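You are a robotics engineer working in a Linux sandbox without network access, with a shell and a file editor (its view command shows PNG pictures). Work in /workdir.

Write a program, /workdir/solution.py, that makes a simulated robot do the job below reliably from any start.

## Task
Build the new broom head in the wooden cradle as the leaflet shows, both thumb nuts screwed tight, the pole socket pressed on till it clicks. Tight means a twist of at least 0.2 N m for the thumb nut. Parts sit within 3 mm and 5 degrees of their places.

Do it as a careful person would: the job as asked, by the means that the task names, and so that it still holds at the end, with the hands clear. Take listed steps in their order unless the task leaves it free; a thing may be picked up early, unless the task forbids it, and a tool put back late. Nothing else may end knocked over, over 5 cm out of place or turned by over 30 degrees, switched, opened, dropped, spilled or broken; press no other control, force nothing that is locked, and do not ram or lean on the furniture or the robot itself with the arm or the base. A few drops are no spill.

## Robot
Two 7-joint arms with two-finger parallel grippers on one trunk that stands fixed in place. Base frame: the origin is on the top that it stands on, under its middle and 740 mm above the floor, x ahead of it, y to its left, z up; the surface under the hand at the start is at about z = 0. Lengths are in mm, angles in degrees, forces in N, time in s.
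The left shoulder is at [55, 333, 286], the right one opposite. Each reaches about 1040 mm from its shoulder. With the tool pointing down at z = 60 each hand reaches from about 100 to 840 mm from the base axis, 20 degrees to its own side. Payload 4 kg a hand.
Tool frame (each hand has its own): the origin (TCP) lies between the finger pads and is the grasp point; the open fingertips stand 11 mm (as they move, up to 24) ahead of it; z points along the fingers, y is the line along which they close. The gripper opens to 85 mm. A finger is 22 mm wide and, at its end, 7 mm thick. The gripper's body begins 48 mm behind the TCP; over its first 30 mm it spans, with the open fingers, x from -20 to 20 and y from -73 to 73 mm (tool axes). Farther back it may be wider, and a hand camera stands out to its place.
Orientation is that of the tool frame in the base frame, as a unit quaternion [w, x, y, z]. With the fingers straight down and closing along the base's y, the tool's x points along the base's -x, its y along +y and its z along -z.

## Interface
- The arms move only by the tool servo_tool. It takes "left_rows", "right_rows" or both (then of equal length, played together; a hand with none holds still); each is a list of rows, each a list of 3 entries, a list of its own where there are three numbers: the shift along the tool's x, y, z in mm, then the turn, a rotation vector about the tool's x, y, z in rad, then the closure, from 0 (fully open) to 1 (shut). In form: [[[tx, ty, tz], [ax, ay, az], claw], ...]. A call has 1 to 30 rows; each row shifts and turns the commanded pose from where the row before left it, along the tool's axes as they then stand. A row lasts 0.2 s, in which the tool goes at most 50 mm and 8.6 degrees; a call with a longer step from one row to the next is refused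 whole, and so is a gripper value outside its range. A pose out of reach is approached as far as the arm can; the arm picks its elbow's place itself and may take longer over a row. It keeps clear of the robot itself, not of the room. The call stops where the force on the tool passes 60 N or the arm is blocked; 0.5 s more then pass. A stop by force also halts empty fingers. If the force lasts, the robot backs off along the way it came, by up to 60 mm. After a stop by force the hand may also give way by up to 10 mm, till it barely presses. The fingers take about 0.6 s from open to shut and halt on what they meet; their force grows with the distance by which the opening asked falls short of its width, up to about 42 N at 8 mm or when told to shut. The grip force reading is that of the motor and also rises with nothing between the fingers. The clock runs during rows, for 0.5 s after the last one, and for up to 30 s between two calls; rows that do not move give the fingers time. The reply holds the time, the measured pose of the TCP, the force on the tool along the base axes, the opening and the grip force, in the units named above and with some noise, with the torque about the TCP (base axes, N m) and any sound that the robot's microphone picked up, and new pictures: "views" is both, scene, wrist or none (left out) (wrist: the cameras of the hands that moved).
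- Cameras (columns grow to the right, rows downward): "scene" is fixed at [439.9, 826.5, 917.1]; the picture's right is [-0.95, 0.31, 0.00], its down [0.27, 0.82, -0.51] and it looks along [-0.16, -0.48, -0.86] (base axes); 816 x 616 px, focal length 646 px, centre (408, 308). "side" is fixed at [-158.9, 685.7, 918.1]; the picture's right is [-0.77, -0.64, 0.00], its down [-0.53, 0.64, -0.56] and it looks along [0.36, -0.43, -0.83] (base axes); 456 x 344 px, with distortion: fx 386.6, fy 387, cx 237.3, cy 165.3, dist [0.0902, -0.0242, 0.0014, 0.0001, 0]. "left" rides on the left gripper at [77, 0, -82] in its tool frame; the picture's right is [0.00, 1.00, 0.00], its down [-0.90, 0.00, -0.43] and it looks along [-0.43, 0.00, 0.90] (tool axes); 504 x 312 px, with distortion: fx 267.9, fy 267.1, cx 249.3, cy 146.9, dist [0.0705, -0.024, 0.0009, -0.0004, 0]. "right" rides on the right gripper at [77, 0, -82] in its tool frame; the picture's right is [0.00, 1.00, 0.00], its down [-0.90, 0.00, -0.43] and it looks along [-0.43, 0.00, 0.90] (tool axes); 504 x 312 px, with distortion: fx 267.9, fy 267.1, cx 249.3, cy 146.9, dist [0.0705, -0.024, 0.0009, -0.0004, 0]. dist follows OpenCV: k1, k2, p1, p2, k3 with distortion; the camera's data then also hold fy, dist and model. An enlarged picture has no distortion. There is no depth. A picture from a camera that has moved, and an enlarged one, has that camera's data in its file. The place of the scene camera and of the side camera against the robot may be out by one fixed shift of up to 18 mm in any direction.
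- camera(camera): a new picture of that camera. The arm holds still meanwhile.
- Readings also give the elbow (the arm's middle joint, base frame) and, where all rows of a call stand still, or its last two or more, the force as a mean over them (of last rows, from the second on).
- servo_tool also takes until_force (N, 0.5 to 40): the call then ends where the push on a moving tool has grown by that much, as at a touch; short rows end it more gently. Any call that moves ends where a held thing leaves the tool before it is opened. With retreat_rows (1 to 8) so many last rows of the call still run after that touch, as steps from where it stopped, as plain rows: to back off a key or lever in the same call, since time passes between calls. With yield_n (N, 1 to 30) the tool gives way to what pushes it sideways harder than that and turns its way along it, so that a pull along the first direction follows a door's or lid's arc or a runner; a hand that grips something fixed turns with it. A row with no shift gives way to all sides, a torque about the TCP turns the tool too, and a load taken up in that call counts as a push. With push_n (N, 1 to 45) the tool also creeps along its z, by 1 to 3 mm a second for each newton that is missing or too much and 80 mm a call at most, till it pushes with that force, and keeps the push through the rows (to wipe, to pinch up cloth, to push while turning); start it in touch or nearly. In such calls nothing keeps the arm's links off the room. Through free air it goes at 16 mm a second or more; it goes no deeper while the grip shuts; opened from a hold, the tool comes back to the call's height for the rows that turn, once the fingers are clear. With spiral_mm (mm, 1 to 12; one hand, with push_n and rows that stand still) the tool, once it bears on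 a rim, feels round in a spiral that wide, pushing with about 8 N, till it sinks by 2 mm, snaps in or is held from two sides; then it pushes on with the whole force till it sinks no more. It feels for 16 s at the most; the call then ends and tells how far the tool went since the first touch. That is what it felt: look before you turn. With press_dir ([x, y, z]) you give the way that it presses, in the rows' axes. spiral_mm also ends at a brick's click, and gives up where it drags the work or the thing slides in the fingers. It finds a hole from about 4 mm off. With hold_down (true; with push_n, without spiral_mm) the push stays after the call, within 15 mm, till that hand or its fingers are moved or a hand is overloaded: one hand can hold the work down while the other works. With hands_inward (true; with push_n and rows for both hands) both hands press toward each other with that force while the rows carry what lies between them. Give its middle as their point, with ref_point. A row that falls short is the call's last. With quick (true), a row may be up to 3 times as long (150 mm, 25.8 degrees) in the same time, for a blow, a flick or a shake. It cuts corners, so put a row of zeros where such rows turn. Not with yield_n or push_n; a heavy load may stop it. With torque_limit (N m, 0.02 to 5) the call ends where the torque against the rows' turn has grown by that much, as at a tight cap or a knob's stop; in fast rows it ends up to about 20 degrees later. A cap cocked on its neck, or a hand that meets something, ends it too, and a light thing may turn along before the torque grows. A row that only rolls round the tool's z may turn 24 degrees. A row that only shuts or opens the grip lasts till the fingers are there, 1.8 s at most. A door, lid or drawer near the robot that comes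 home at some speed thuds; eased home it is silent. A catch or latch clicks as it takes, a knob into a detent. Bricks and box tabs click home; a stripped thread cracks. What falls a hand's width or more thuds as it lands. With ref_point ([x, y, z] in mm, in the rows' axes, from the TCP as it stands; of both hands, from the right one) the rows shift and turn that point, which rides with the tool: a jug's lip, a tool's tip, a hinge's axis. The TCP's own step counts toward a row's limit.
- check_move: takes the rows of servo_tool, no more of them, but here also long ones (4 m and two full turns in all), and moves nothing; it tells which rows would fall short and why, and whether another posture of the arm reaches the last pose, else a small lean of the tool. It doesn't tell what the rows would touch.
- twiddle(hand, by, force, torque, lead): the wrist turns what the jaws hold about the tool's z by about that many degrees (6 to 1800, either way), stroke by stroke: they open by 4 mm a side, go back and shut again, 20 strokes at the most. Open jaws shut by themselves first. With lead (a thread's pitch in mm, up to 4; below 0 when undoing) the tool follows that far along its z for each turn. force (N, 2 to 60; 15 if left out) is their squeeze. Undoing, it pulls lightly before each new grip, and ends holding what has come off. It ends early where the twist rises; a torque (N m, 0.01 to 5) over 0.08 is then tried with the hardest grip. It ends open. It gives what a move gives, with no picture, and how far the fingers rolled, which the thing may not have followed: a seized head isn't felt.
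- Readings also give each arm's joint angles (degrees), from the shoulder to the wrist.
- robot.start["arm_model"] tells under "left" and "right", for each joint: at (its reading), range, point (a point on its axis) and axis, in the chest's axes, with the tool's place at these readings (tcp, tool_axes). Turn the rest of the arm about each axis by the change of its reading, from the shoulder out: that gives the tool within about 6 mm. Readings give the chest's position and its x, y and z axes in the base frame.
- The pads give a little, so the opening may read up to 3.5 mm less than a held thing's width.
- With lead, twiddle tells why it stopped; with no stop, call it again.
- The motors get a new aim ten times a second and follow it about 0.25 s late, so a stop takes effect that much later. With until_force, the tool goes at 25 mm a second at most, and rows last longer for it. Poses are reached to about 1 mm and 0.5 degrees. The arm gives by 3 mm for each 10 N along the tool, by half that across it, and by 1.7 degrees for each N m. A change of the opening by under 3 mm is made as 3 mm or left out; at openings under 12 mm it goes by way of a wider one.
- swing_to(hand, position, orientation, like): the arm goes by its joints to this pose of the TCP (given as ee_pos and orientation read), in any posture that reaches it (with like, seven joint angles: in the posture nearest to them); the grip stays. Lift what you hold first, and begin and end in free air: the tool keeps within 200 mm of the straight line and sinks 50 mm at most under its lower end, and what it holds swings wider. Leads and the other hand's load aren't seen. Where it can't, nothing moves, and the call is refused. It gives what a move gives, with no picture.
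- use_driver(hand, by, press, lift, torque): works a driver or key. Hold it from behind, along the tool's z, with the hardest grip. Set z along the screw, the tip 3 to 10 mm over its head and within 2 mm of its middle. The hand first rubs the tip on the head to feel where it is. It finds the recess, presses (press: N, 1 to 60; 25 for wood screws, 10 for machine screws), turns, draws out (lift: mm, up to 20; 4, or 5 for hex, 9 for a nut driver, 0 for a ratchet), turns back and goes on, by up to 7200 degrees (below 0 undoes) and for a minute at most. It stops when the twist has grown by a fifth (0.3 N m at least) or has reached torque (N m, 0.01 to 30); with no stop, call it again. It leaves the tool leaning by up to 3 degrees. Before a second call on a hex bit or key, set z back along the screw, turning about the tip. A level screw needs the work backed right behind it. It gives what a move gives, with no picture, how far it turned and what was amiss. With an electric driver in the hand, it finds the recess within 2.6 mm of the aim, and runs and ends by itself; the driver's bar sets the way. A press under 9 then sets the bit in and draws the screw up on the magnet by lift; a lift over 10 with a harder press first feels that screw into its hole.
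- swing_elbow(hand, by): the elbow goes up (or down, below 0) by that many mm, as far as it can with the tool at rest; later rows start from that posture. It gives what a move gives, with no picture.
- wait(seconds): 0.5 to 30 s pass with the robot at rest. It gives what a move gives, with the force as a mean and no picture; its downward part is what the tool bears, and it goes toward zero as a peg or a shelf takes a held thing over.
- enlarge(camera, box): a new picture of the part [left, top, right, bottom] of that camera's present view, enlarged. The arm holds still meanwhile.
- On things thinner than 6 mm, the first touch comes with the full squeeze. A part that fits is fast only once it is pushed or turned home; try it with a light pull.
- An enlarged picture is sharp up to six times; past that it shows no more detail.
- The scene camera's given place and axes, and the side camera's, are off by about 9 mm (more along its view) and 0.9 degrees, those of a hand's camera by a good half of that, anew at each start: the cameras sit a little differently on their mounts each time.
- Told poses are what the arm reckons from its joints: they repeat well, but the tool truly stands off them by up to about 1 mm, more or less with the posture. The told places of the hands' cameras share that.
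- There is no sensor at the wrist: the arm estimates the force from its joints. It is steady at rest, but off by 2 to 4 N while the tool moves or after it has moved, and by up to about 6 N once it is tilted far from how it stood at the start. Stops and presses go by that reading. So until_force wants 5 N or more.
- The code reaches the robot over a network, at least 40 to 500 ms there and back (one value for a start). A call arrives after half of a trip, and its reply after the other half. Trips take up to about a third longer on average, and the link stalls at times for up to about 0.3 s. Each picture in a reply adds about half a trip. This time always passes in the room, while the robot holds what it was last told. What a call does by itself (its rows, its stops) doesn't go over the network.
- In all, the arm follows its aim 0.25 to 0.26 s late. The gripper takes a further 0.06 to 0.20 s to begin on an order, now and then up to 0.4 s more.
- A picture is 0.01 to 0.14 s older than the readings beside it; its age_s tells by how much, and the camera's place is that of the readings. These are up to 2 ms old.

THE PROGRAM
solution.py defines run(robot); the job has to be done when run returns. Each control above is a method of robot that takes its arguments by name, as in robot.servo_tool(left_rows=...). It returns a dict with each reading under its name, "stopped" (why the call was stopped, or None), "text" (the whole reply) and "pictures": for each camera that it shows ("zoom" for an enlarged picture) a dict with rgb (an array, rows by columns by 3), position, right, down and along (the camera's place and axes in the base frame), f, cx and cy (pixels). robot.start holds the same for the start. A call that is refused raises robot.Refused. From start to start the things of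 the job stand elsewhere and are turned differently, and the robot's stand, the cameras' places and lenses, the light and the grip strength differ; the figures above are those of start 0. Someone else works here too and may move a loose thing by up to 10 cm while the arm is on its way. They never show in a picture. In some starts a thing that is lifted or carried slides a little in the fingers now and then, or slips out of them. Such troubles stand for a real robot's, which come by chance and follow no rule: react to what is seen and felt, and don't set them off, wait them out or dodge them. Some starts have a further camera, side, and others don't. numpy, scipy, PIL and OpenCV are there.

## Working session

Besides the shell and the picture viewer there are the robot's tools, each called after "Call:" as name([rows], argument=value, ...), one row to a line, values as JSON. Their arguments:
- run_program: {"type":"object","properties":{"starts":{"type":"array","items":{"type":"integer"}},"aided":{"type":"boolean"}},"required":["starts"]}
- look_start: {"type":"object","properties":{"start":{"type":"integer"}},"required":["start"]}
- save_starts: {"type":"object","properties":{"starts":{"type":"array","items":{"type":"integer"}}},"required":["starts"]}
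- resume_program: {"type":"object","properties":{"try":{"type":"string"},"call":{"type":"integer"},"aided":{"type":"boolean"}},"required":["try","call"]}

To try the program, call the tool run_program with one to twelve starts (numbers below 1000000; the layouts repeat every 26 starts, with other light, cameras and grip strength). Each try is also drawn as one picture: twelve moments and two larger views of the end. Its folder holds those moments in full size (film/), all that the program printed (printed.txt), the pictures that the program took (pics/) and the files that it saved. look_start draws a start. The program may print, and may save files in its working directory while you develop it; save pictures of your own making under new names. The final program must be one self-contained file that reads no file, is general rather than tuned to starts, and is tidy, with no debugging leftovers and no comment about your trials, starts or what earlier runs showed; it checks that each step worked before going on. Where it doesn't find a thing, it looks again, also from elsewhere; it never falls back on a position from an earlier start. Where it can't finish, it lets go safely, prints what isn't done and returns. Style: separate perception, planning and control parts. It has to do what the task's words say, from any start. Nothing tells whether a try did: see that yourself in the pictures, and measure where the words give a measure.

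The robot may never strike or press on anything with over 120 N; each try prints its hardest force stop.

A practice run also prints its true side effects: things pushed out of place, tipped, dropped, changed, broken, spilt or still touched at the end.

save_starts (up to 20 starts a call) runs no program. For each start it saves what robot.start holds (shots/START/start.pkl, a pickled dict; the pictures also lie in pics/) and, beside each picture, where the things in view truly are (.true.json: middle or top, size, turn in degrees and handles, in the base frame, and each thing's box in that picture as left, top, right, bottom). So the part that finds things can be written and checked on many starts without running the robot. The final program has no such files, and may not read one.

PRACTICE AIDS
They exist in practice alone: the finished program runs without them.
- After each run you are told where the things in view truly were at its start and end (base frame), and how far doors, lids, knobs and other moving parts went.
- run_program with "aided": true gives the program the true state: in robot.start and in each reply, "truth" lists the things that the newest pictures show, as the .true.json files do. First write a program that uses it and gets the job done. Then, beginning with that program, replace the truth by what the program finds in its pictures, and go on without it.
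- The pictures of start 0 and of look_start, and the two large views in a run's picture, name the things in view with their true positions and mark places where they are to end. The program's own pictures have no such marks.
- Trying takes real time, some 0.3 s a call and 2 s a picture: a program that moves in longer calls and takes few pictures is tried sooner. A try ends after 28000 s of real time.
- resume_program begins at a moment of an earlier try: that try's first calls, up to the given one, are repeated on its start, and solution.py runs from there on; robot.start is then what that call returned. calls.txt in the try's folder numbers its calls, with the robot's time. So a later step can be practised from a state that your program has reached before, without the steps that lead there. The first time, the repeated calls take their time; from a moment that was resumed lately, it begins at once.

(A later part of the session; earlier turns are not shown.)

```bash
cd /workdir; cat src/25_fallen.py src/30_planning.py
```

```text
# ---- Seeking a part that may lie anyhow

VOXEL = 4.0
BRISTLE_TOP = 54.0
ALSO_PAINTED = {"green": ("block", "carton"), "orange": ("strip", "cradle", "strip holder", "block holder"),
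                "blue": ("cover",), "grey": ("frame", "nut", "socket", "block"),
                "black": ("block", "nut", "strip holder", "block holder")}


class Space:
    """A grid over part of the table, telling where there is colour that the known things do not explain."""

    def __init__(self, views, bounds, known):
        self.views, self.known = views, known
        self.origin = np.array([bounds[0], bounds[2], -1.5 * VOXEL])
        axes = [np.arange(low, high, VOXEL) for low, high in zip(self.origin, (bounds[1], bounds[3], 190))]
        self.grid = np.stack(np.meshgrid(*axes, indexing="ij"), -1).astype(np.float32)
        self.gaps = {}
        for thing in known:
            local = carry(inverse(thing.pose), self.grid)
            near = np.maximum(thing.shape.low - local, local - thing.shape.high).max(-1) < 2 * VOXEL
            gap = self.gaps.setdefault(thing.kind, np.full(near.shape, np.inf, np.float32))
            gap[near] = np.minimum(gap[near], thing.shape.distance(local[near]))
        self.gap = np.minimum.reduce([self.grid[..., 2], *self.gaps.values()])
        self.clearance = VOXEL * distance_transform_edt(self.gap > VOXEL / 2)

    def evidence(self, colour):
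        """How surely each cell holds something unknown of this colour; below zero inside what is known."""
        points = self.grid.reshape(-1, self.grid.shape[2], 3)
        solid = np.minimum.reduce(list(self.gaps.values())).reshape(points.shape[:2]) < VOXEL / 2
        alike = np.any([(gap < 1.5 * VOXEL) & (kind in ALSO_PAINTED[colour]) for kind, gap in self.gaps.items()], 0)
        alike = alike.reshape(solid.shape)
        screens = [thing for thing in self.known if thing.kind in ("leaflet", "carton")]
        total, weight = 0.2, 0.7
        for view in self.views:
            pixels, depth = view.project(points), np.linalg.norm(points - view.eye, axis=-1)
            side = 1.3 * VOXEL * view.focal[0] / np.median(depth)
            cell = (np.clip(pixels, 0, view.size) // side).astype(int) @ (1, 1000)
            front, front_alike = np.full((2, cell.max() + 1), np.inf)
            np.minimum.at(front, cell[solid], depth[solid])
            np.minimum.at(front_alike, cell[alike], depth[alike])
            rows = [slice(first, first + 30000) for first in range(0, len(pixels), 30000)]
            seen, free = (np.concatenate([view.sample(image, pixels[part]) for part in rows])
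                          for image in (view.colour(colour), view.mask(screens)))
            share = free * (depth < front[cell] + 1.5 * VOXEL) * (1 - seen * (front_alike < front + VOXEL)[cell])
            total, weight = total + share * seen, weight + share
        evidence = ((total / weight) ** 2).reshape(self.gap.shape).astype(np.float32)
        return np.where(self.gap < -1.5, -0.3, evidence - 0.6 * gaussian_filter(evidence, (8, 8, 0)))

    def look_up(self, volume, points):
        index = np.clip(((points - self.origin) / VOXEL).round().astype(int), 0, np.subtract(volume.shape, 1))
        return volume[index[..., 0], index[..., 1], index[..., 2]]


class Seeker:
    """Rates and improves poses of a part by how well it covers its colours and rests on something."""

    def __init__(self, space, kind):
        self.space, self.shape = space, SHAPES[kind]
        self.random = np.random.default_rng(len(space.views))
        points = self.shape.points - 1.5 * unit(self.shape.first_normals + self.shape.second_normals)
        points = self.random.permutation(points)[:90]
        dark = (points[:, 2] < BRISTLE_TOP) & (kind == "block")
        layers = [(space.evidence(colour), chosen) for colour, chosen in ((LOOKS[kind][0], ~dark), ("black", dark))
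                  if chosen.any()]
        self.evidence, self.members = zip(*layers)
        self.volumes = self.evidence
        self.points = points - self.shape.middle

    def rate(self, spins, middles):
        placed = np.einsum("nij,kj->nki", spins, self.points) + middles[:, None]
        shares = [self.space.look_up(volume, placed[:, chosen]).mean(1)
                  for volume, chosen in zip(self.volumes, self.members)]
        return np.mean(shares, 0) - 0.02 * self.space.look_up(self.space.clearance, placed).min(1)

    def climb(self):
        """The poses that a random search ends at, from many starts; the best first."""
        random, radius = self.random, np.linalg.norm(self.points, axis=1).max()
        liking = np.maximum(gaussian_filter(self.evidence[0], 1), 0).ravel().astype(float) ** 6 + 1e-30
        spins = Rotation.random(20000, random_state=random).as_matrix()
        anchors = self.space.grid.reshape(-1, 3)[random.choice(len(liking), len(spins), p=liking / liking.sum())]
        middles = anchors - np.einsum("nij,nj->ni", spins, random.choice(self.points[self.members[0]], len(spins)))
        for blur, count, step in ((2.0, 600, 10), (1.2, 300, 5), (0.6, 200, 2.5)):
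            self.volumes = [gaussian_filter(volume, blur) for volume in self.evidence]
            scores = self.rate(spins, middles)
            kept = spread_out(middles, scores, radius, count // 4)[:count]
            spins, middles, scores = spins[kept], middles[kept], scores[kept]
            for _ in range(70):
                size = step * random.uniform(0.2, 1, (len(kept), 1))
                tried = Rotation.from_rotvec(size / radius * random.normal(size=middles.shape)).as_matrix() @ spins
                moved = middles + 0.6 * size * random.normal(size=middles.shape)
                rated = self.rate(tried, moved)
                better = rated > scores
                spins[better], middles[better], scores[better] = tried[better], moved[better], rated[better]
        return [pose_of(spins[i], middles[i]) @ shift(*-self.shape.middle) for i in np.argsort(-scores)]


def spread_out(places, scores, radius, most):
    """Indices by falling score, with no more than a number of them from any one spot."""
    kept, spots = [], {}
    for index in np.argsort(-scores):
        spot = tuple(places[index, :2] // (2 * radius))
        spots[spot] = spots.get(spot, 0) + 1
        if spots[spot] <= most:
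            kept.append(index)
    return kept


def alike(first, second):
    """Whether two poses of a part are much the same, as far as its symmetry lets one tell."""
    axes = np.abs((first.pose[:3, 0] * second.pose[:3, 0]).sum()), first.pose[:3, 2] @ second.pose[:3, 2]
    return (np.linalg.norm(first.middle - second.middle) < 7 and axes[1] > 0.975
            and (first.kind in ROUND or axes[0] > 0.975))


def loosely(kind, reach):
    """The spread for fitting a part whose points may be off by some mm in any way."""
    size = SHAPES[kind].high - SHAPES[kind].low
    return [reach] * 3 + [np.degrees(2 * reach / np.linalg.norm(size))] * 3


def find_anyhow(kind, views, bounds, known, likely):
    """Guesses of where and how a part lies, within the bounds or in one of the likely poses; the best first."""
    seeker, guesses = Seeker(Space(views, bounds, known), kind), []
    for pose in [*likely, *seeker.climb()]:
        guess = Thing(kind, pose)
        guess.score = seeker.rate(pose[None, :3, :3], guess.middle[None])[0]
        near = [other for other in guesses if np.linalg.norm(other.middle - guess.middle) < 40]
        if guess.score > 0.02 and len(guesses) < 24 and len(near) < 8 and not any(alike(guess, each) for each in near):
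            guesses.append(guess)
    for guess in guesses:
        guess.score = np.sqrt(guess.score) * fit(guess, views, loosely(kind, 4), known)
    return sorted(guesses, key=lambda guess: -guess.score)


def resting_like(thing):
    """The thing in each way that it could rest on the table, where it is and in line with it."""
    length = np.cross(UPWARD, thing.pose[:3, 2]) if thing.kind in ROUND else thing.pose[:3, 0]
    heading = np.degrees(np.arctan2(length[1], length[0]))
    return [Thing(thing.kind, rest_pose(thing.kind, *thing.middle[:2], heading + extra, roll))
            for roll in ROLLS[thing.kind] if roll or thing.kind not in IN_HOLDER
            for extra in ((0, 180) if roll % 180 else (0,))]


def pin_down(guesses, views, known):
    """Of some guesses of one part, their mirror images and the rests like them, the one best borne out."""
    kind, middle = guesses[0].kind, guesses[0].shape.middle
    flipped = [Thing(kind, guess.pose @ shift(*middle) @ turn("x", 180) @ shift(*-middle))
               for guess in guesses[:3] if kind in ROUND]
    rivals = []
    for guess in guesses[:6] + flipped:
        fit(guess, views, loosely(kind, 4), known)
        guess.score = fit(guess, views, loosely(kind, 1.5), known, inner=True)
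        rivals.append(guess)
    for guess in [rest for guess in guesses[:2] for rest in resting_like(guess)]:
        fit(guess, views, [8, 8, 0, 0, 0, loosely(kind, 6)[5]], known)
        guess.score = fit(guess, views, [1.5, 1.5, 0.3, 0, 0, 1.5], known, inner=True) + 0.03
        rivals.append(guess)
    return max(rivals, key=lambda guess: guess.score - 0.05 * sinks_in(guess, known))


def sinks_in(thing, known):
    """How far a thing would reach into the table or a solid part, beyond what a fit may be off."""
    points = carry(thing.pose, thing.shape.points)
    gaps = [other.shape.distance(carry(inverse(other.pose), points)).min()
            for other in known if other.kind != thing.kind + " holder" and SEATS[thing.kind][0] != other.kind]
    return max(0.0, -1.5 - min([points[:, 2].min(), *gaps]))


# ======================================================================================
# Planning
# ======================================================================================

WRIST_BALLS = np.array([(0, 0, -65, 23), (0, 25, -70, 24), (0, -25, -70, 24), (0, 0, -112, 41),
                        (0, 0, -155, 43), (0, 0, -200, 43), (0, 0, -250, 45), (0, 0, -305, 52),
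                        (48, 0, -108, 20), (73, 0, -100, 23), (92, 0, -100, 23), (-40, 0, -103, 22),
                        (60, 24, -162, 31), (60, -24, -162, 31)], float)
MAST_BALLS = np.r_[[(0, 0, 25, 52), (45, 0, 100, 38), (-200, 0, 860, 80)],
                   np.linspace((-10, 0, 90, 42), (-200, 0, 820, 36), 18)]
JOINT_MARGINS = np.array([6, 6, 6, 2.5, 10, 5, 22])
PARKED = np.array([0, -25, 0, 75, 0, 60, 0], float)


def hand_balls(width):
    """Balls (x, y, z, radius) round a hand with this opening, in the tool frame."""
    half, tip = width / 2, fingertip(width)
    balls = [(x, side * (half + 4), tip - back, radius)
             for x in (-6.5, 6.5) for side in SIDES for back, radius in ((4.5, 4.5), (14, 6))]
    for side in SIDES:
        balls += [(0, side * (half + 5), tip - 25, 11), (0, side * (half + 9), tip - 38, 14),
                  (0, side * (half + 14), tip - 54, 17), (0, side * (49 + width * 0.07), -70, 19)]
    return np.r_[balls, WRIST_BALLS]


def carry_balls(poses, balls):
    """The balls as they lie for each of the poses."""
    centres = np.einsum("nij,kj->nki", poses[:, :3, :3], balls[:, :3]) + poses[:, None, :3, 3]
    return np.concatenate([centres, np.broadcast_to(balls[:, 3:], centres.shape[:2] + (1,))], -1)


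def gap_between(balls, others):
    apart = np.linalg.norm(balls[..., :, None, :3] - others[..., None, :, :3], axis=-1)
    return (apart - balls[..., :, None, 3] - others[..., None, :, 3]).min(-1)


def angle_about(axis, start, end):
    start, end = (v - (v @ axis)[..., None] * axis for v in (start, end))
    return np.arctan2(np.cross(start, end) @ axis, (start * end).sum(-1))


class Chain:
    """The kinematics of one arm."""

    def __init__(self, start, hand):
        model = start["arm_model"][hand]
        chest = pose_of(np.array(start["chest axes"]).T, start["chest position"])
        self.home = np.array(model["at"])
        self.limits = np.array(model["range"])
        self.points = carry(chest, model["point"])
        self.axes = unit(np.array(model["axis"]) @ chest[:3, :3].T)
        self.tool = chest @ pose_of(Rotation.from_matrix(np.array(model["tool_axes"]).T).as_matrix(), model["tcp"])
        self.shoulder = np.r_[self.points[0, :2], self.points[1, 2]]
        self.column = np.array([(*self.shoulder[:2], z, 48) for z in (25, 70, 115, 160, 205, 245)]
                               + [(*self.points[1], 56)])
        self.upper = np.c_[np.linspace(self.points[1], self.points[3], 9)[1:], [50] * 7 + [57]]
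        self.lower = np.c_[np.linspace(self.points[3], self.points[5], 7)[1:-1], [50, 48, 46, 44, 44]]

    def _spin(self, joint, angles):
        return Rotation.from_rotvec(angles[:, None] * self.axes[joint]).as_matrix()

    def _links(self, joints):
        angles = np.radians(np.atleast_2d(joints) - self.home)
        links = [np.tile(np.eye(4), (len(angles), 1, 1))]
        for joint, point in enumerate(self.points):
            step = links[0].copy()
            step[:, :3, :3] = self._spin(joint, angles[:, joint])
            step[:, :3, 3] = point - step[:, :3, :3] @ point
            links.append(links[-1] @ step)
        return links[1:]

    def place(self, joints):
        """Tool poses, upper arm balls and forearm balls for rows of joint angles."""
        links = self._links(joints)
        return links[6] @ self.tool, carry_balls(links[2], self.upper), carry_balls(links[3], self.lower)

    def _two_turns(self, joint, start, end, sign):
        """The turns of a joint and the next one that take one vector to the other."""
        outer, inner = self.axes[joint], self.axes[joint + 1]
        along_outer, along_inner = end @ outer, start @ inner
        across = sign * np.sqrt((start * start).sum(-1) - along_outer ** 2 - along_inner ** 2)
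        between = (along_outer[:, None] * outer + along_inner[:, None] * inner
                   + across[:, None] * np.cross(outer, inner))
        return angle_about(outer, between, end), angle_about(inner, start, between)

    def solve(self, pose):
        """Joint angles for a tool pose, one row for each posture; NaN where a posture cannot reach it."""
        third, bend, lean, flip = np.array(list(itertools.product(range(-120, 121, 10), *[(-1, 1)] * 3))).T
        whole = pose @ inverse(self.tool)
        elbow, hinge = self.points[3], self.axes[3]
        reach = np.tile(carry(whole, self.points[5]) - self.shoulder, (len(third), 1))
        angles = np.zeros((len(third), 7))
        angles[:, 2] = np.radians(third - self.home[2])
        twist = self._spin(2, angles[:, 2])
        forearm = self.points[5] - elbow
        back = (self.shoulder - self.points[2]) @ twist + self.points[2] - elbow
        along = forearm @ hinge, back @ hinge
        radii = np.sqrt(forearm @ forearm - along[0] ** 2), np.sqrt((back * back).sum(1) - along[1] ** 2)
        span = (reach * reach).sum(1) - (along[0] - along[1]) ** 2
        with np.errstate(invalid="ignore"):
            opening = np.arccos((radii[0] ** 2 + radii[1] ** 2 - span) / (2 * radii[0] * radii[1]))
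            angles[:, 3] = angle_about(hinge, forearm, back) + bend * opening
            wrist = self._spin(3, np.nan_to_num(angles[:, 3])) @ forearm + elbow - self.points[2]
            wrist = np.einsum("nij,nj->ni", twist, wrist) + self.points[2] - self.shoulder
            angles[:, 0], angles[:, 1] = self._two_turns(0, wrist, reach, lean)
            rest = whole[:3, :3]
            for joint in range(4):
                rest = self._spin(joint, -np.nan_to_num(angles[:, joint])) @ rest
            roll = np.tile(self.axes[6], (len(third), 1))
            angles[:, 4], angles[:, 5] = self._two_turns(4, roll, rest @ self.axes[6], flip)
            for joint in (4, 5):
                rest = self._spin(joint, -np.nan_to_num(angles[:, joint])) @ rest
            angles[:, 6] = angle_about(self.axes[6], self.axes[5], rest @ self.axes[5])
            joints = (np.degrees(angles) + self.home + 180) % 360 - 180
            inside = (joints > self.limits[:, 0] + JOINT_MARGINS) & (joints < self.limits[:, 1] - JOINT_MARGINS)
        joints[~inside.all(1)] = np.nan
        return joints


class Planner:
    """Finds postures and ways that keep an arm and its load clear of the room and the robot."""

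    WANTED_GAP = 25.0

    def __init__(self, start, world):
        self.world = world
        self.chains = {hand: Chain(start, hand) for hand in HANDS}
        self.random = np.random.default_rng(0)

    def body(self, hand, joints, width=85):
        """All the balls of an arm in one posture."""
        tool, upper, lower = self.chains[hand].place(joints)
        return np.r_[self.chains[hand].column, upper[0], lower[0], carry_balls(tool, hand_balls(width))[0]]

    def surroundings(self, hand, other_joints, without=()):
        """What an arm has to keep clear of: balls of the robot, and things."""
        return np.r_[MAST_BALLS, self.body(other_hand(hand), other_joints)], self.world.besides(*without)

    def _room_gap(self, balls, surroundings):
        robot, things = surroundings
        centres, radii = balls[..., :3], balls[..., 3]
        room = self.world
        gap = np.minimum.reduce([room.back - centres[..., 0], room.left - centres[..., 1],
                                 centres[..., 1] - room.right]) - radii
        gap = np.minimum(gap, gap_between(balls, robot) - 8)
        for thing in things:
            local = carry(inverse(thing.pose), centres)
            near = (np.maximum(thing.shape.low - local, local - thing.shape.high).max(-1) - radii
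                    < 2 * self.WANTED_GAP)
            gap[near] = np.minimum(gap[near], thing.shape.distance(local[near]) - radii[near])
        return gap

    def _hand_gaps(self, hand, tools, balls, surroundings):
        """The gap round each ball of the hand, and its height over the table, for each tool pose."""
        placed = carry_balls(tools, balls)
        gaps = np.minimum(self._room_gap(placed, surroundings), gap_between(placed, self.chains[hand].column))
        return gaps, placed[..., 2] - placed[..., 3] - self.world.floor

    def _arm_gap(self, hand, joints, balls, surroundings):
        tools, upper, lower = self.chains[hand].place(joints)
        links = np.concatenate([upper[:, 1:], lower], 1)
        gap = np.minimum(self._room_gap(links, surroundings), links[..., 2] - links[..., 3] - self.world.floor)
        return np.minimum(gap.min(1), gap_between(carry_balls(tools, balls), upper).min(1)), tools

    def gap(self, hand, joints, balls, surroundings):
        """The least gap round the arm for each row of joint angles."""
        gap, tools = self._arm_gap(hand, joints, balls, surroundings)
        return np.minimum(gap, np.minimum(*self._hand_gaps(hand, tools, balls, surroundings)).min(1))

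    def hand_gap(self, hand, poses, balls, surroundings):
        """The least gap round the hand behind its fingers, over all the tool poses."""
        return np.minimum(*self._hand_gaps(hand, np.array(poses), balls[balls[:, 2] < -45], surroundings)).min()

    def postures(self, hand, poses, balls, surroundings, least_gap=2.0):
        """Costs and joint angles, at the first pose, of the postures that can go through all the poses."""
        nothing = np.zeros(0), np.zeros((0, 7))
        gaps, heights = self._hand_gaps(hand, np.array(poses), balls, surroundings)
        fingers = balls[:, 2] > -45
        hand_gap = np.minimum(gaps, heights)[:, ~fingers].min()
        if min(hand_gap, gaps[:, fingers].min() + 2) < least_gap:
            return nothing
        joints = np.array([self.chains[hand].solve(pose) for pose in poses])
        joints = joints[:, np.isfinite(joints).all((0, 2))]
        joints = joints[:, np.ptp(joints, axis=0).max(1) < 60] if joints.size else joints
        if not joints.size:
            return nothing
        gap = self._arm_gap(hand, joints.reshape(-1, 7), balls, surroundings)[0].reshape(len(poses), -1).min(0)
        size = np.abs(joints).max(0)
        cost = (size[:, 2] / 60) ** 2 + (size[:, 4] / 100) ** 2 + (np.maximum(size[:, 6] - 110, 0) / 30) ** 2
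        cost += (np.maximum(25 - np.abs(joints[..., 5]).min(0), 0) / 10) ** 2
        cost += (np.maximum(size[:, 3] - 136, 0) / 5) ** 2 + (np.maximum(35 - joints[..., 3].min(0), 0) / 15) ** 2
        cost += sum(6 * np.maximum(1 - each / self.WANTED_GAP, 0) ** 2 for each in (gap, hand_gap))
        return cost[gap > least_gap], joints[0, gap > least_gap]

    def way(self, hand, start, goal, balls, surroundings):
        """Joint waypoints from start to goal whose straight joint paths are free, or None."""
        def gaps(joints):
            return self.gap(hand, joints, balls, surroundings)

        end_gaps = gaps(np.array([start, goal]))

        def free(first, last):
            joints = np.linspace(first, last, int(np.abs(last - first).max() / 2.5) + 2)
            needed = np.full(len(joints), self.WANTED_GAP * 0.8)
            for end, end_gap in zip((start, goal), end_gaps):
                needed = np.minimum(needed, end_gap - 1.5 + 0.3 * np.abs(joints - end).max(1))
            return (gaps(joints) >= needed).all()

        nodes = np.array([start, goal]) if free(start, goal) else None
        if nodes is not None:
            return self._split(hand, start, goal)
        limits = self.chains[hand].limits
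        spread = self.random.uniform(5, 45, (600, 1)) * self.random.normal(size=(600, 7))
        blend = np.clip(self.random.uniform(-0.3, 1.3, (600, 1)), 0, 1)
        nodes = np.clip(start + (goal - start) * blend + spread, limits[:, 0] + 8, limits[:, 1] - 8)
        nodes = np.r_[[start, goal], nodes[gaps(nodes) > self.WANTED_GAP][:150]]
        length = np.linalg.norm((nodes[:, None] - nodes) * [1, 1.3, 1, 1, 0.6, 0.6, 0.4], axis=-1) + 25
        length[0, 1] = length[1, 0] = 0
        checked = set()
        for _ in range(300):
            before = dijkstra(length, indices=0, return_predecessors=True)[1]
            if before[1] < 0:
                break
            route = [1]
            while route[0] != 0:
                route.insert(0, before[route[0]])
            for a, b in zip(route, route[1:]):
                if (a, b) not in checked and not free(nodes[a], nodes[b]):
                    length[a, b] = length[b, a] = 0
                    break
                checked.add((a, b))
            else:
                return [joints for a, b in zip(route, route[1:]) for joints in self._split(hand, nodes[a], nodes[b])]
        return None

    def _split(self, hand, first, last):
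        """Halves a joint path until the tool keeps near the straight line in each piece, as a swing demands."""
        path = self.chains[hand].place(np.linspace(first, last, 11))[0][:, :3, 3]
        bulge = np.linalg.norm(path - np.linspace(path[0], path[-1], 11), axis=1).max()
        if bulge < 130 and path[:, 2].min() > min(path[0, 2], path[-1, 2]) - 30:
            return [last]
        middle = (first + last) / 2
        return self._split(hand, first, middle) + self._split(hand, middle, last)


def nearest_hand(thing):
    return HANDS[int(thing.middle[1] < 0)]


def other_hand(hand):
    return HANDS[1 - HANDS.index(hand)]
```

```bash
cd /workdir; cat src/35_grasps.py src/40_control.py
```

```text
LOOK_BACK = 125.0
DOWN = turn("x", 180)
# How far a part has to be above its seat to be free of it.
SEAT_DEPTH = {"frame": 8, "strip": 67, "block": 67, "cover": 37, "nut": 6, "socket": 6}

# Rolls at which a fallen part is let go on the table so as to turn it, each with the roll at which it then rests.
TURNING_ROLLS = {"frame": [(-35, 0)], "cover": [(-35, 0)], "strip": [(87.7, 87.7)], "block": [(87.4, 87.4)],
                 "nut": [(90, 90)], "socket": [(0, 0)]}


class Transfer(NamedTuple):
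    """A way to take a part somewhere: the tool's pose on the part, and the posture to look from first."""
    cost: float
    hand: str
    grasp: np.ndarray
    width: float
    joints: np.ndarray


def opening_for(width):
    return min(width + 16, 85.0)


def closing_directions(thing, grip):
    """The lines along which the fingers may close on a thing as it lies."""
    axis = thing.pose[:3, 2]
    if thing.kind not in ROUND:
        lines = [thing.pose[:3, :3] @ grip.closing]
    elif abs(axis[2]) > 0.7:
        lines = [thing.pose[:3, :3] @ turn("z", heading)[:3, 0] for heading in range(0, 180, 30)]
    else:
        lines = [Rotation.from_rotvec(axis * roll, degrees=True).apply(unit(np.cross(axis, UPWARD)))
                 for roll in (0, -12, 12, -24, 24)]
    return [side * line for line in lines for side in SIDES if abs(line[2]) < 0.8]


def slant(direction):
    """The angle of a direction from straight down."""
    return np.degrees(np.arccos(np.clip(-direction[2], -1, 1)))


def tip_corners(width):
    """The outer corners of the fingertips, opened for this width, about the middle between them."""
    return np.array([(x, side * (opening_for(width) / 2 + 7), 0) for x in (-11, 11) for side in SIDES])


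def deepest(thing, grip, tips, supports):
    """How far the fingertips can go on from a pose without meeting the table, the thing or what it lies on."""
    depths = np.arange(12, -4, -0.5)
    corners = carry(tips, tip_corners(grip.width) + depths[:, None, None] * UPWARD)
    free = (corners[..., 2] > (1.8 if thing.fallen else 2.5)) & (carry(inverse(thing.pose), corners)[..., 2] > grip.floor)
    for support in supports:
        free &= support.shape.distance(carry(inverse(support.pose), corners)) > 2.5
    pads = np.array(list(itertools.product((-11, 0, 11), (-grip.width / 2 - 1.5, grip.width / 2 + 1.5), range(-40, 1, 2))))
    for depth in depths[free.all(1)]:
        if thing.shape.distance(carry(inverse(thing.pose) @ tips @ shift(z=depth), pads)).min() > 0:
            return depth
    return None


def grasps(thing, world, seating):
    """Ways to hold a thing as it lies: cost, the tool's pose on the thing, and the width there."""
    found = []
    grips = GRIPS[thing.kind] + (RESCUE_GRIPS[thing.kind] if thing.fallen else [])
    supports = neighbours(thing, world, 5) if thing.fallen else []
    for grip in [grip for grip in grips if np.isfinite(grip.floor) or not seating]:
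        for across, tilt, offset in itertools.product(closing_directions(thing, grip), range(-60, 61, 15), grip.offsets):
            ahead = unit(np.cross(across, -UPWARD))
            tips = (pose_of(np.c_[ahead, across, np.cross(ahead, across)], carry(thing.pose, grip.point))
                    @ turn("y", tilt) @ shift(offset))
            depth = deepest(thing, grip, tips, supports) if slant(tips[:3, 2]) < 65 else None
            if depth is None:
                continue
            grasp = inverse(thing.pose) @ tips @ shift(z=depth - fingertip(grip.width))
            if (thing.shape.distance(carry(grasp, WRIST_BALLS[:, :3])) > WRIST_BALLS[:, 3]).all():
                cost = grip.cost + (slant(tips[:3, 2]) / 22) ** 2 + (across[2] / 0.25) ** 2
                found.append((cost + (max(3 - depth, 0) / 3) ** 2 + (offset / 8) ** 2, grasp, grip.width))
    return found


def neighbours(thing, world, reach):
    points = carry(thing.pose, thing.shape.points[::3])
    return [other for other in world.besides(thing) if other.kind not in ("leaflet", "carton")
            and other.shape.distance(carry(inverse(other.pose), points)).min() < reach]


def lift_way(thing, world):
    """The shifts that raise a thing over what stands round it, drawing it out first where that hangs over it."""
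    near, points = neighbours(thing, world, 45), carry(thing.pose, thing.shape.points[::3])
    level = max([0.0] + [other.corners[:, 2].max() for other in near]) + 25
    rise = max(level - thing.corners[:, 2].min(), 40) * UPWARD

    def gap(way):
        moved = points + np.concatenate([np.linspace(first, last, 16) for first, last in way])[:, None]
        return min([0.0] + [other.shape.distance(carry(inverse(other.pose), moved)).min() for other in near])

    if thing.fallen:
        allowed = gap([(0 * rise, 0 * rise)]) - 1.5
        for distance, heading in [(0, 0), *itertools.product(range(15, 91, 15), range(0, 360, 45))]:
            out = distance * turn("z", heading)[:3, 0] + 2 * UPWARD
            if gap([(2 * UPWARD, out), (out, out + rise)]) > allowed:
                return [2 * UPWARD, out, out + rise][0 if distance else 2:]
    return [rise]


def seat_variants(kind, seat):
    """The poses in which a part fills a seat."""
    return [seat @ turn("z", heading) for heading in range(0, 360, 30 if kind in ROUND else 180)]


def hover(kind, tool):
    """The tool's pose high over a seat, from where the part is lined up."""
    return raised(tool, SEAT_DEPTH[kind] + (30 if kind == "cover" else 50))


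def landing_slant(tool, width):
    """The slant of a hand that sets a part down; infinite where it is too flat or its fingers meet the table."""
    tips = carry(tool @ shift(z=fingertip(width)), tip_corners(width))
    return slant(tool[:3, 2]) if slant(tool[:3, 2]) < 70 and tips[:, 2].min() > 0.5 else np.inf


def landing_postures(planner, hand, kind, tool, width, surroundings):
    """Costs and joint angles, at the hover pose, of the postures that can put a part down at this tool pose."""
    lean = landing_slant(tool, width)
    if np.isinf(lean):
        return np.zeros(0), np.zeros((0, 7))
    poses = [hover(kind, tool), tool, tool @ shift(z=-LOOK_BACK)]
    costs, joints = planner.postures(hand, poses, hand_balls(opening_for(width)), surroundings)
    return costs + (lean / 22) ** 2, joints


def plan_transfers(planner, thing, goals, hand_costs, seating):
    """The easiest ways to take a thing to one of the goal poses, the best first."""
    transfers, landing_costs = [], {}
    surroundings = {hand: planner.surroundings(hand, PARKED, [thing]) for hand in HANDS}
    lift = lift_way(thing, planner.world)

    def landing_cost(hand, tool, width):
        key = (hand, *np.round(tool * [5, 5, 5, 0.2]).flat)
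        if key not in landing_costs:
            costs = landing_postures(planner, hand, thing.kind, tool, width, surroundings[hand])[0]
            landing_costs[key] = costs.min(initial=np.inf)
        return landing_costs[key]

    options = [(cost + (min(landing_slant(goal @ grasp, width) for goal in goals) / 22) ** 2, cost, grasp, width)
               for cost, grasp, width in grasps(thing, planner.world, seating)]
    for least, grasp_cost, grasp, width in sorted(options, key=lambda option: option[0])[:240]:
        if np.isinf(least) or len(transfers) > 2 and least > transfers[0].cost:
            break
        tool = thing.pose @ grasp
        poses = [tool @ shift(z=-LOOK_BACK), tool, *(shift(*step) @ tool for step in lift)]
        for hand in HANDS:
            costs, joints = planner.postures(hand, poses, hand_balls(opening_for(width)), surroundings[hand])
            if len(costs):
                cost = (grasp_cost + hand_costs[hand] + costs.min()
                        + min(landing_cost(hand, goal @ grasp, width) for goal in goals))
                if np.isfinite(cost):
                    transfers.append(Transfer(cost, hand, grasp, width, joints[costs.argmin()]))
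        transfers.sort(key=lambda transfer: transfer.cost)
    return transfers


def plan_upright(planner, thing, height, width, hand_costs):
    """The hand, tool pose and posture for working on a seated thing from straight above, with room to turn."""
    options = []
    for hand in HANDS:
        surroundings = planner.surroundings(hand, PARKED, [thing])
        tools = [shift(*thing.pose[:3, 3]) @ shift(z=height) @ turn("z", heading) @ DOWN for heading in range(0, 360, 30)]
        crowding = max(0.0, planner.WANTED_GAP - planner.hand_gap(hand, tools, hand_balls(width), surroundings))
        for tool in tools:
            costs, joints = planner.postures(hand, [tool @ shift(z=-LOOK_BACK), tool], hand_balls(width), surroundings)
            if len(costs):
                costs = costs + hand_costs[hand] + crowding / 3 + (joints[:, 6] / 90) ** 2
                options.append((costs.min(), hand, tool, joints[costs.argmin()]))
    if not options:
        raise NoWay(f"no hand can get over the {thing.kind}")
    return min(options, key=lambda option: option[0])[1:]


def free_spots(thing, world):
    """Yields places on the table with room for a thing and a hand, the best first."""
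    spots = np.array(list(itertools.product(range(280, 481, 40), range(-480, 481, 40), [20])), float)
    room = np.min([other.shape.distance(carry(inverse(other.pose), spots)) - 0.4 * other.shape.high[2]
                   for other in world.besides(thing)], 0)
    room = np.minimum.reduce([room, world.back - spots[:, 0] - 100, world.left - spots[:, 1] - 100,
                              spots[:, 1] - world.right - 100])
    room -= np.linalg.norm(thing.shape.high - thing.shape.low) / 2
    for _ in range(3):
        x, y, _ = spots[(np.minimum(room, 120) - 0.1 * np.linalg.norm(spots - thing.middle, axis=1)).argmax()]
        yield x, y
        room[np.linalg.norm(spots[:, :2] - (x, y), axis=1) < 120] = -np.inf


def stagings(thing, world):
    """Yields poses on the table in which to let a thing go, each with the pose in which it then rests."""
    rolls = [(ROLLS[thing.kind][0],) * 2] if thing.kind not in IN_HOLDER else []
    rolls += TURNING_ROLLS[thing.kind] if thing.fallen else []
    for (x, y), heading, pair in itertools.product(free_spots(thing, world), (-90, -135, -45, 180, 0), rolls):
        yield [rest_pose(thing.kind, x, y, heading, roll) for roll in pair]


def plan_move(planner, thing, seats, hand_costs):
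    """Transfers and their goals: to the seats, or else to a place on the table from which they are easier."""
    direct = plan_transfers(planner, thing, seats, hand_costs, True)
    limit = direct[0].cost - 6 if direct else np.inf
    if limit < (25 if thing.fallen else 10):
        return direct, seats
    start = thing.pose
    for let_go, rest in stagings(thing, planner.world):
        goals = seat_variants(thing.kind, let_go)
        there = plan_transfers(planner, thing, goals, hand_costs, False)
        if there:
            thing.pose = rest
            onward = plan_transfers(planner, thing, seats, dict.fromkeys(HANDS, 0), True)
            thing.pose = start
            if onward and onward[0].cost < min(limit, 28 if thing.fallen else 13):
                return there, goals
    return direct, seats


# ======================================================================================
# Control
# ======================================================================================

def closure_for(width):
    return float(np.clip(1 - width / 85, 0, 1))


class Arm:
    """Moves one arm and keeps track of its commanded pose."""

    def __init__(self, robot, readings, hand):
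        self.robot, self.readings, self.hand = robot, readings, hand
        self.aim = self.measured
        self.closure = 0.0
        self.held_width = None

    @property
    def measured(self):
        rotation = Rotation.from_quat(np.roll(self.readings[self.hand + "_orientation"], -1))
        return pose_of(rotation.as_matrix(), self.readings[self.hand + "_ee_pos"])

    @property
    def joints(self):
        return np.array(self.readings[self.hand + "_joint angles"])

    @property
    def width(self):
        return self.readings[self.hand + "_gripper_width"]

    def _call(self, control, **arguments):
        before = self.measured
        try:
            reply = getattr(self.robot, control)(**arguments)
        except self.robot.Refused as refusal:
            raise NoWay(f"the {self.hand} arm refused a move: {refusal}") from refusal
        self.readings.update(reply)
        if reply["stopped"]:
            self.aim = self.measured
        if self.held_width and self.width < self.held_width - 4:
            self.aim, self.held_width = self.measured, None
            raise Dropped((before + self.aim)[:3, 3] / 2)
        return reply

    def swing(self, pose, joints):
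        quaternion = np.roll(Rotation.from_matrix(pose[:3, :3]).as_quat(), 1)
        reply = self._call("swing_to", hand=self.hand, position=pose[:3, 3].tolist(),
                           orientation=quaternion.tolist(), like=joints.tolist())
        if not reply["stopped"]:
            self.aim = pose
        return reply

    def move(self, pose, speed=100.0, rest=0, **options):
        """Goes straight to a pose, at a speed in mm/s."""
        distance, angle = difference(self.aim, pose)
        count = int(max(1, np.ceil(distance / (speed * 0.2)), np.ceil(angle / 6)))
        step = step_of(inverse(self.aim) @ pose) / count
        spin = Rotation.from_rotvec(step[3:])
        rows = [[(spin ** -i).apply(step[:3]).tolist(), step[3:].tolist(), self.closure] for i in range(count)]
        rows += [[[0, 0, 0], [0, 0, 0], self.closure]] * rest
        for first in range(0, len(rows), 30):
            reply = self._call("servo_tool", **{self.hand + "_rows": rows[first:first + 30]}, **options)
            if reply["stopped"]:
                return reply
        self.aim = self.measured if "push_n" in options else pose
        return reply

    def home_in(self, pose, **options):
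        """Goes to a pose from where the tool is measured to be, which takes out the drift of earlier moves."""
        self.aim = self.measured
        return self.move(pose, **options)

    def touch_down(self, pose):
        """Goes down till it touches, a little past the pose at most, and returns its height over the pose."""
        far = self.measured[2, 3] - pose[2, 3] > 20
        if not (far and self.home_in(raised(pose, 16), speed=20, until_force=6)["stopped"]):
            self.home_in(raised(pose, -9), speed=10, until_force=6)
        return self.measured[2, 3] - pose[2, 3]

    def feel_round(self):
        """Presses down and goes round in a spiral till the held part sinks in."""
        self.move(self.aim, rest=2, push_n=10, spiral_mm=3.5, press_dir=(-self.aim[2, :3]).tolist())

    def grip(self, width):
        self.held_width = None
        if self.closure != closure_for(width):
            self.closure = closure_for(width)
            self.move(self.aim)

    def screw(self, degrees, torque, lead):
        reply = self._call("twiddle", hand=self.hand, by=degrees, force=20, torque=torque, lead=lead)
        self.aim, self.closure = self.measured, closure_for(self.width)
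        return reply

    def picture(self, box=None):
        if box is None:
            return self.robot.camera(camera=self.hand)["pictures"][self.hand]
        return self.robot.enlarge(camera=self.hand, box=box)["pictures"]["zoom"]


class Rig:
    """Both arms, moved along planned ways."""

    def __init__(self, robot, world):
        self.robot = robot
        readings = dict(robot.start)
        self.arms = {hand: Arm(robot, readings, hand) for hand in HANDS}
        self.planner = Planner(robot.start, world)
        self.loads = {hand: np.zeros((0, 4)) for hand in HANDS}

    def balls(self, hand):
        return np.r_[hand_balls(self.arms[hand].width), self.loads[hand]]

    def surroundings(self, hand, without=()):
        return self.planner.surroundings(hand, self.arms[other_hand(hand)].joints, without)

    def _follow(self, hand, pose, joints):
        """Swings to a goal, planning anew where the arm takes another posture; False where there is no way."""
        arm, chain = self.arms[hand], self.planner.chains[hand]
        for _ in range(6):
            way = self.planner.way(hand, arm.joints, joints, self.balls(hand), self.surroundings(hand))
            for waypoint in way or ():
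                last = waypoint is way[-1]
                try:
                    reply = arm.swing(pose if last else chain.place(waypoint)[0][0], waypoint)
                except NoWay:
                    return False
                if reply["stopped"]:
                    raise Trouble(f"the {hand} arm was stopped on its way")
                if last:
                    return True
                if np.abs(arm.joints - waypoint).max() > 12:
                    break
            if way is None:
                break
        return False

    def travel(self, hand, goals):
        """Swings to the first goal (tool pose, joint angles) that there is a way to, and returns its index."""
        for index in itertools.islice(itertools.cycle(range(min(len(goals), 6))), 12):
            if self._follow(hand, *goals[index]):
                return index
        raise NoWay(f"no way was found for the {hand} arm")

    def ranked(self, hand, poses, least_gap):
        """The best posture for each of the poses that can be reached, the easiest first."""
        balls, surroundings, goals = self.balls(hand), self.surroundings(hand), []
        for pose in poses:
            cost, joints = self.planner.postures(hand, [pose], balls, surroundings, least_gap)
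            if len(cost):
                cost = cost + np.abs(joints - self.arms[hand].joints).max(1) / 90
                goals.append((cost.min(), pose, joints[cost.argmin()]))
        return [goal[1:] for goal in sorted(goals, key=lambda goal: goal[0])]

    def park(self, hand):
        """Takes an empty hand up and out of the way."""
        if not self.arms[hand].held_width and np.abs(self.arms[hand].joints - PARKED)[:6].max() > 25:
            self.travel(hand, [(self.planner.chains[hand].place(PARKED)[0][0], PARKED)])


def camera_pose(eye, target, heading):
    """The tool pose that looks from eye at target, with the top of the picture toward a heading."""
    along = unit(np.subtract(target, eye))
    right = unit(np.cross(along, turn("z", heading)[:3, 0]))
    return pose_of(np.c_[right, np.cross(along, right), along], eye) @ inverse(CAMERA_MOUNT)
```

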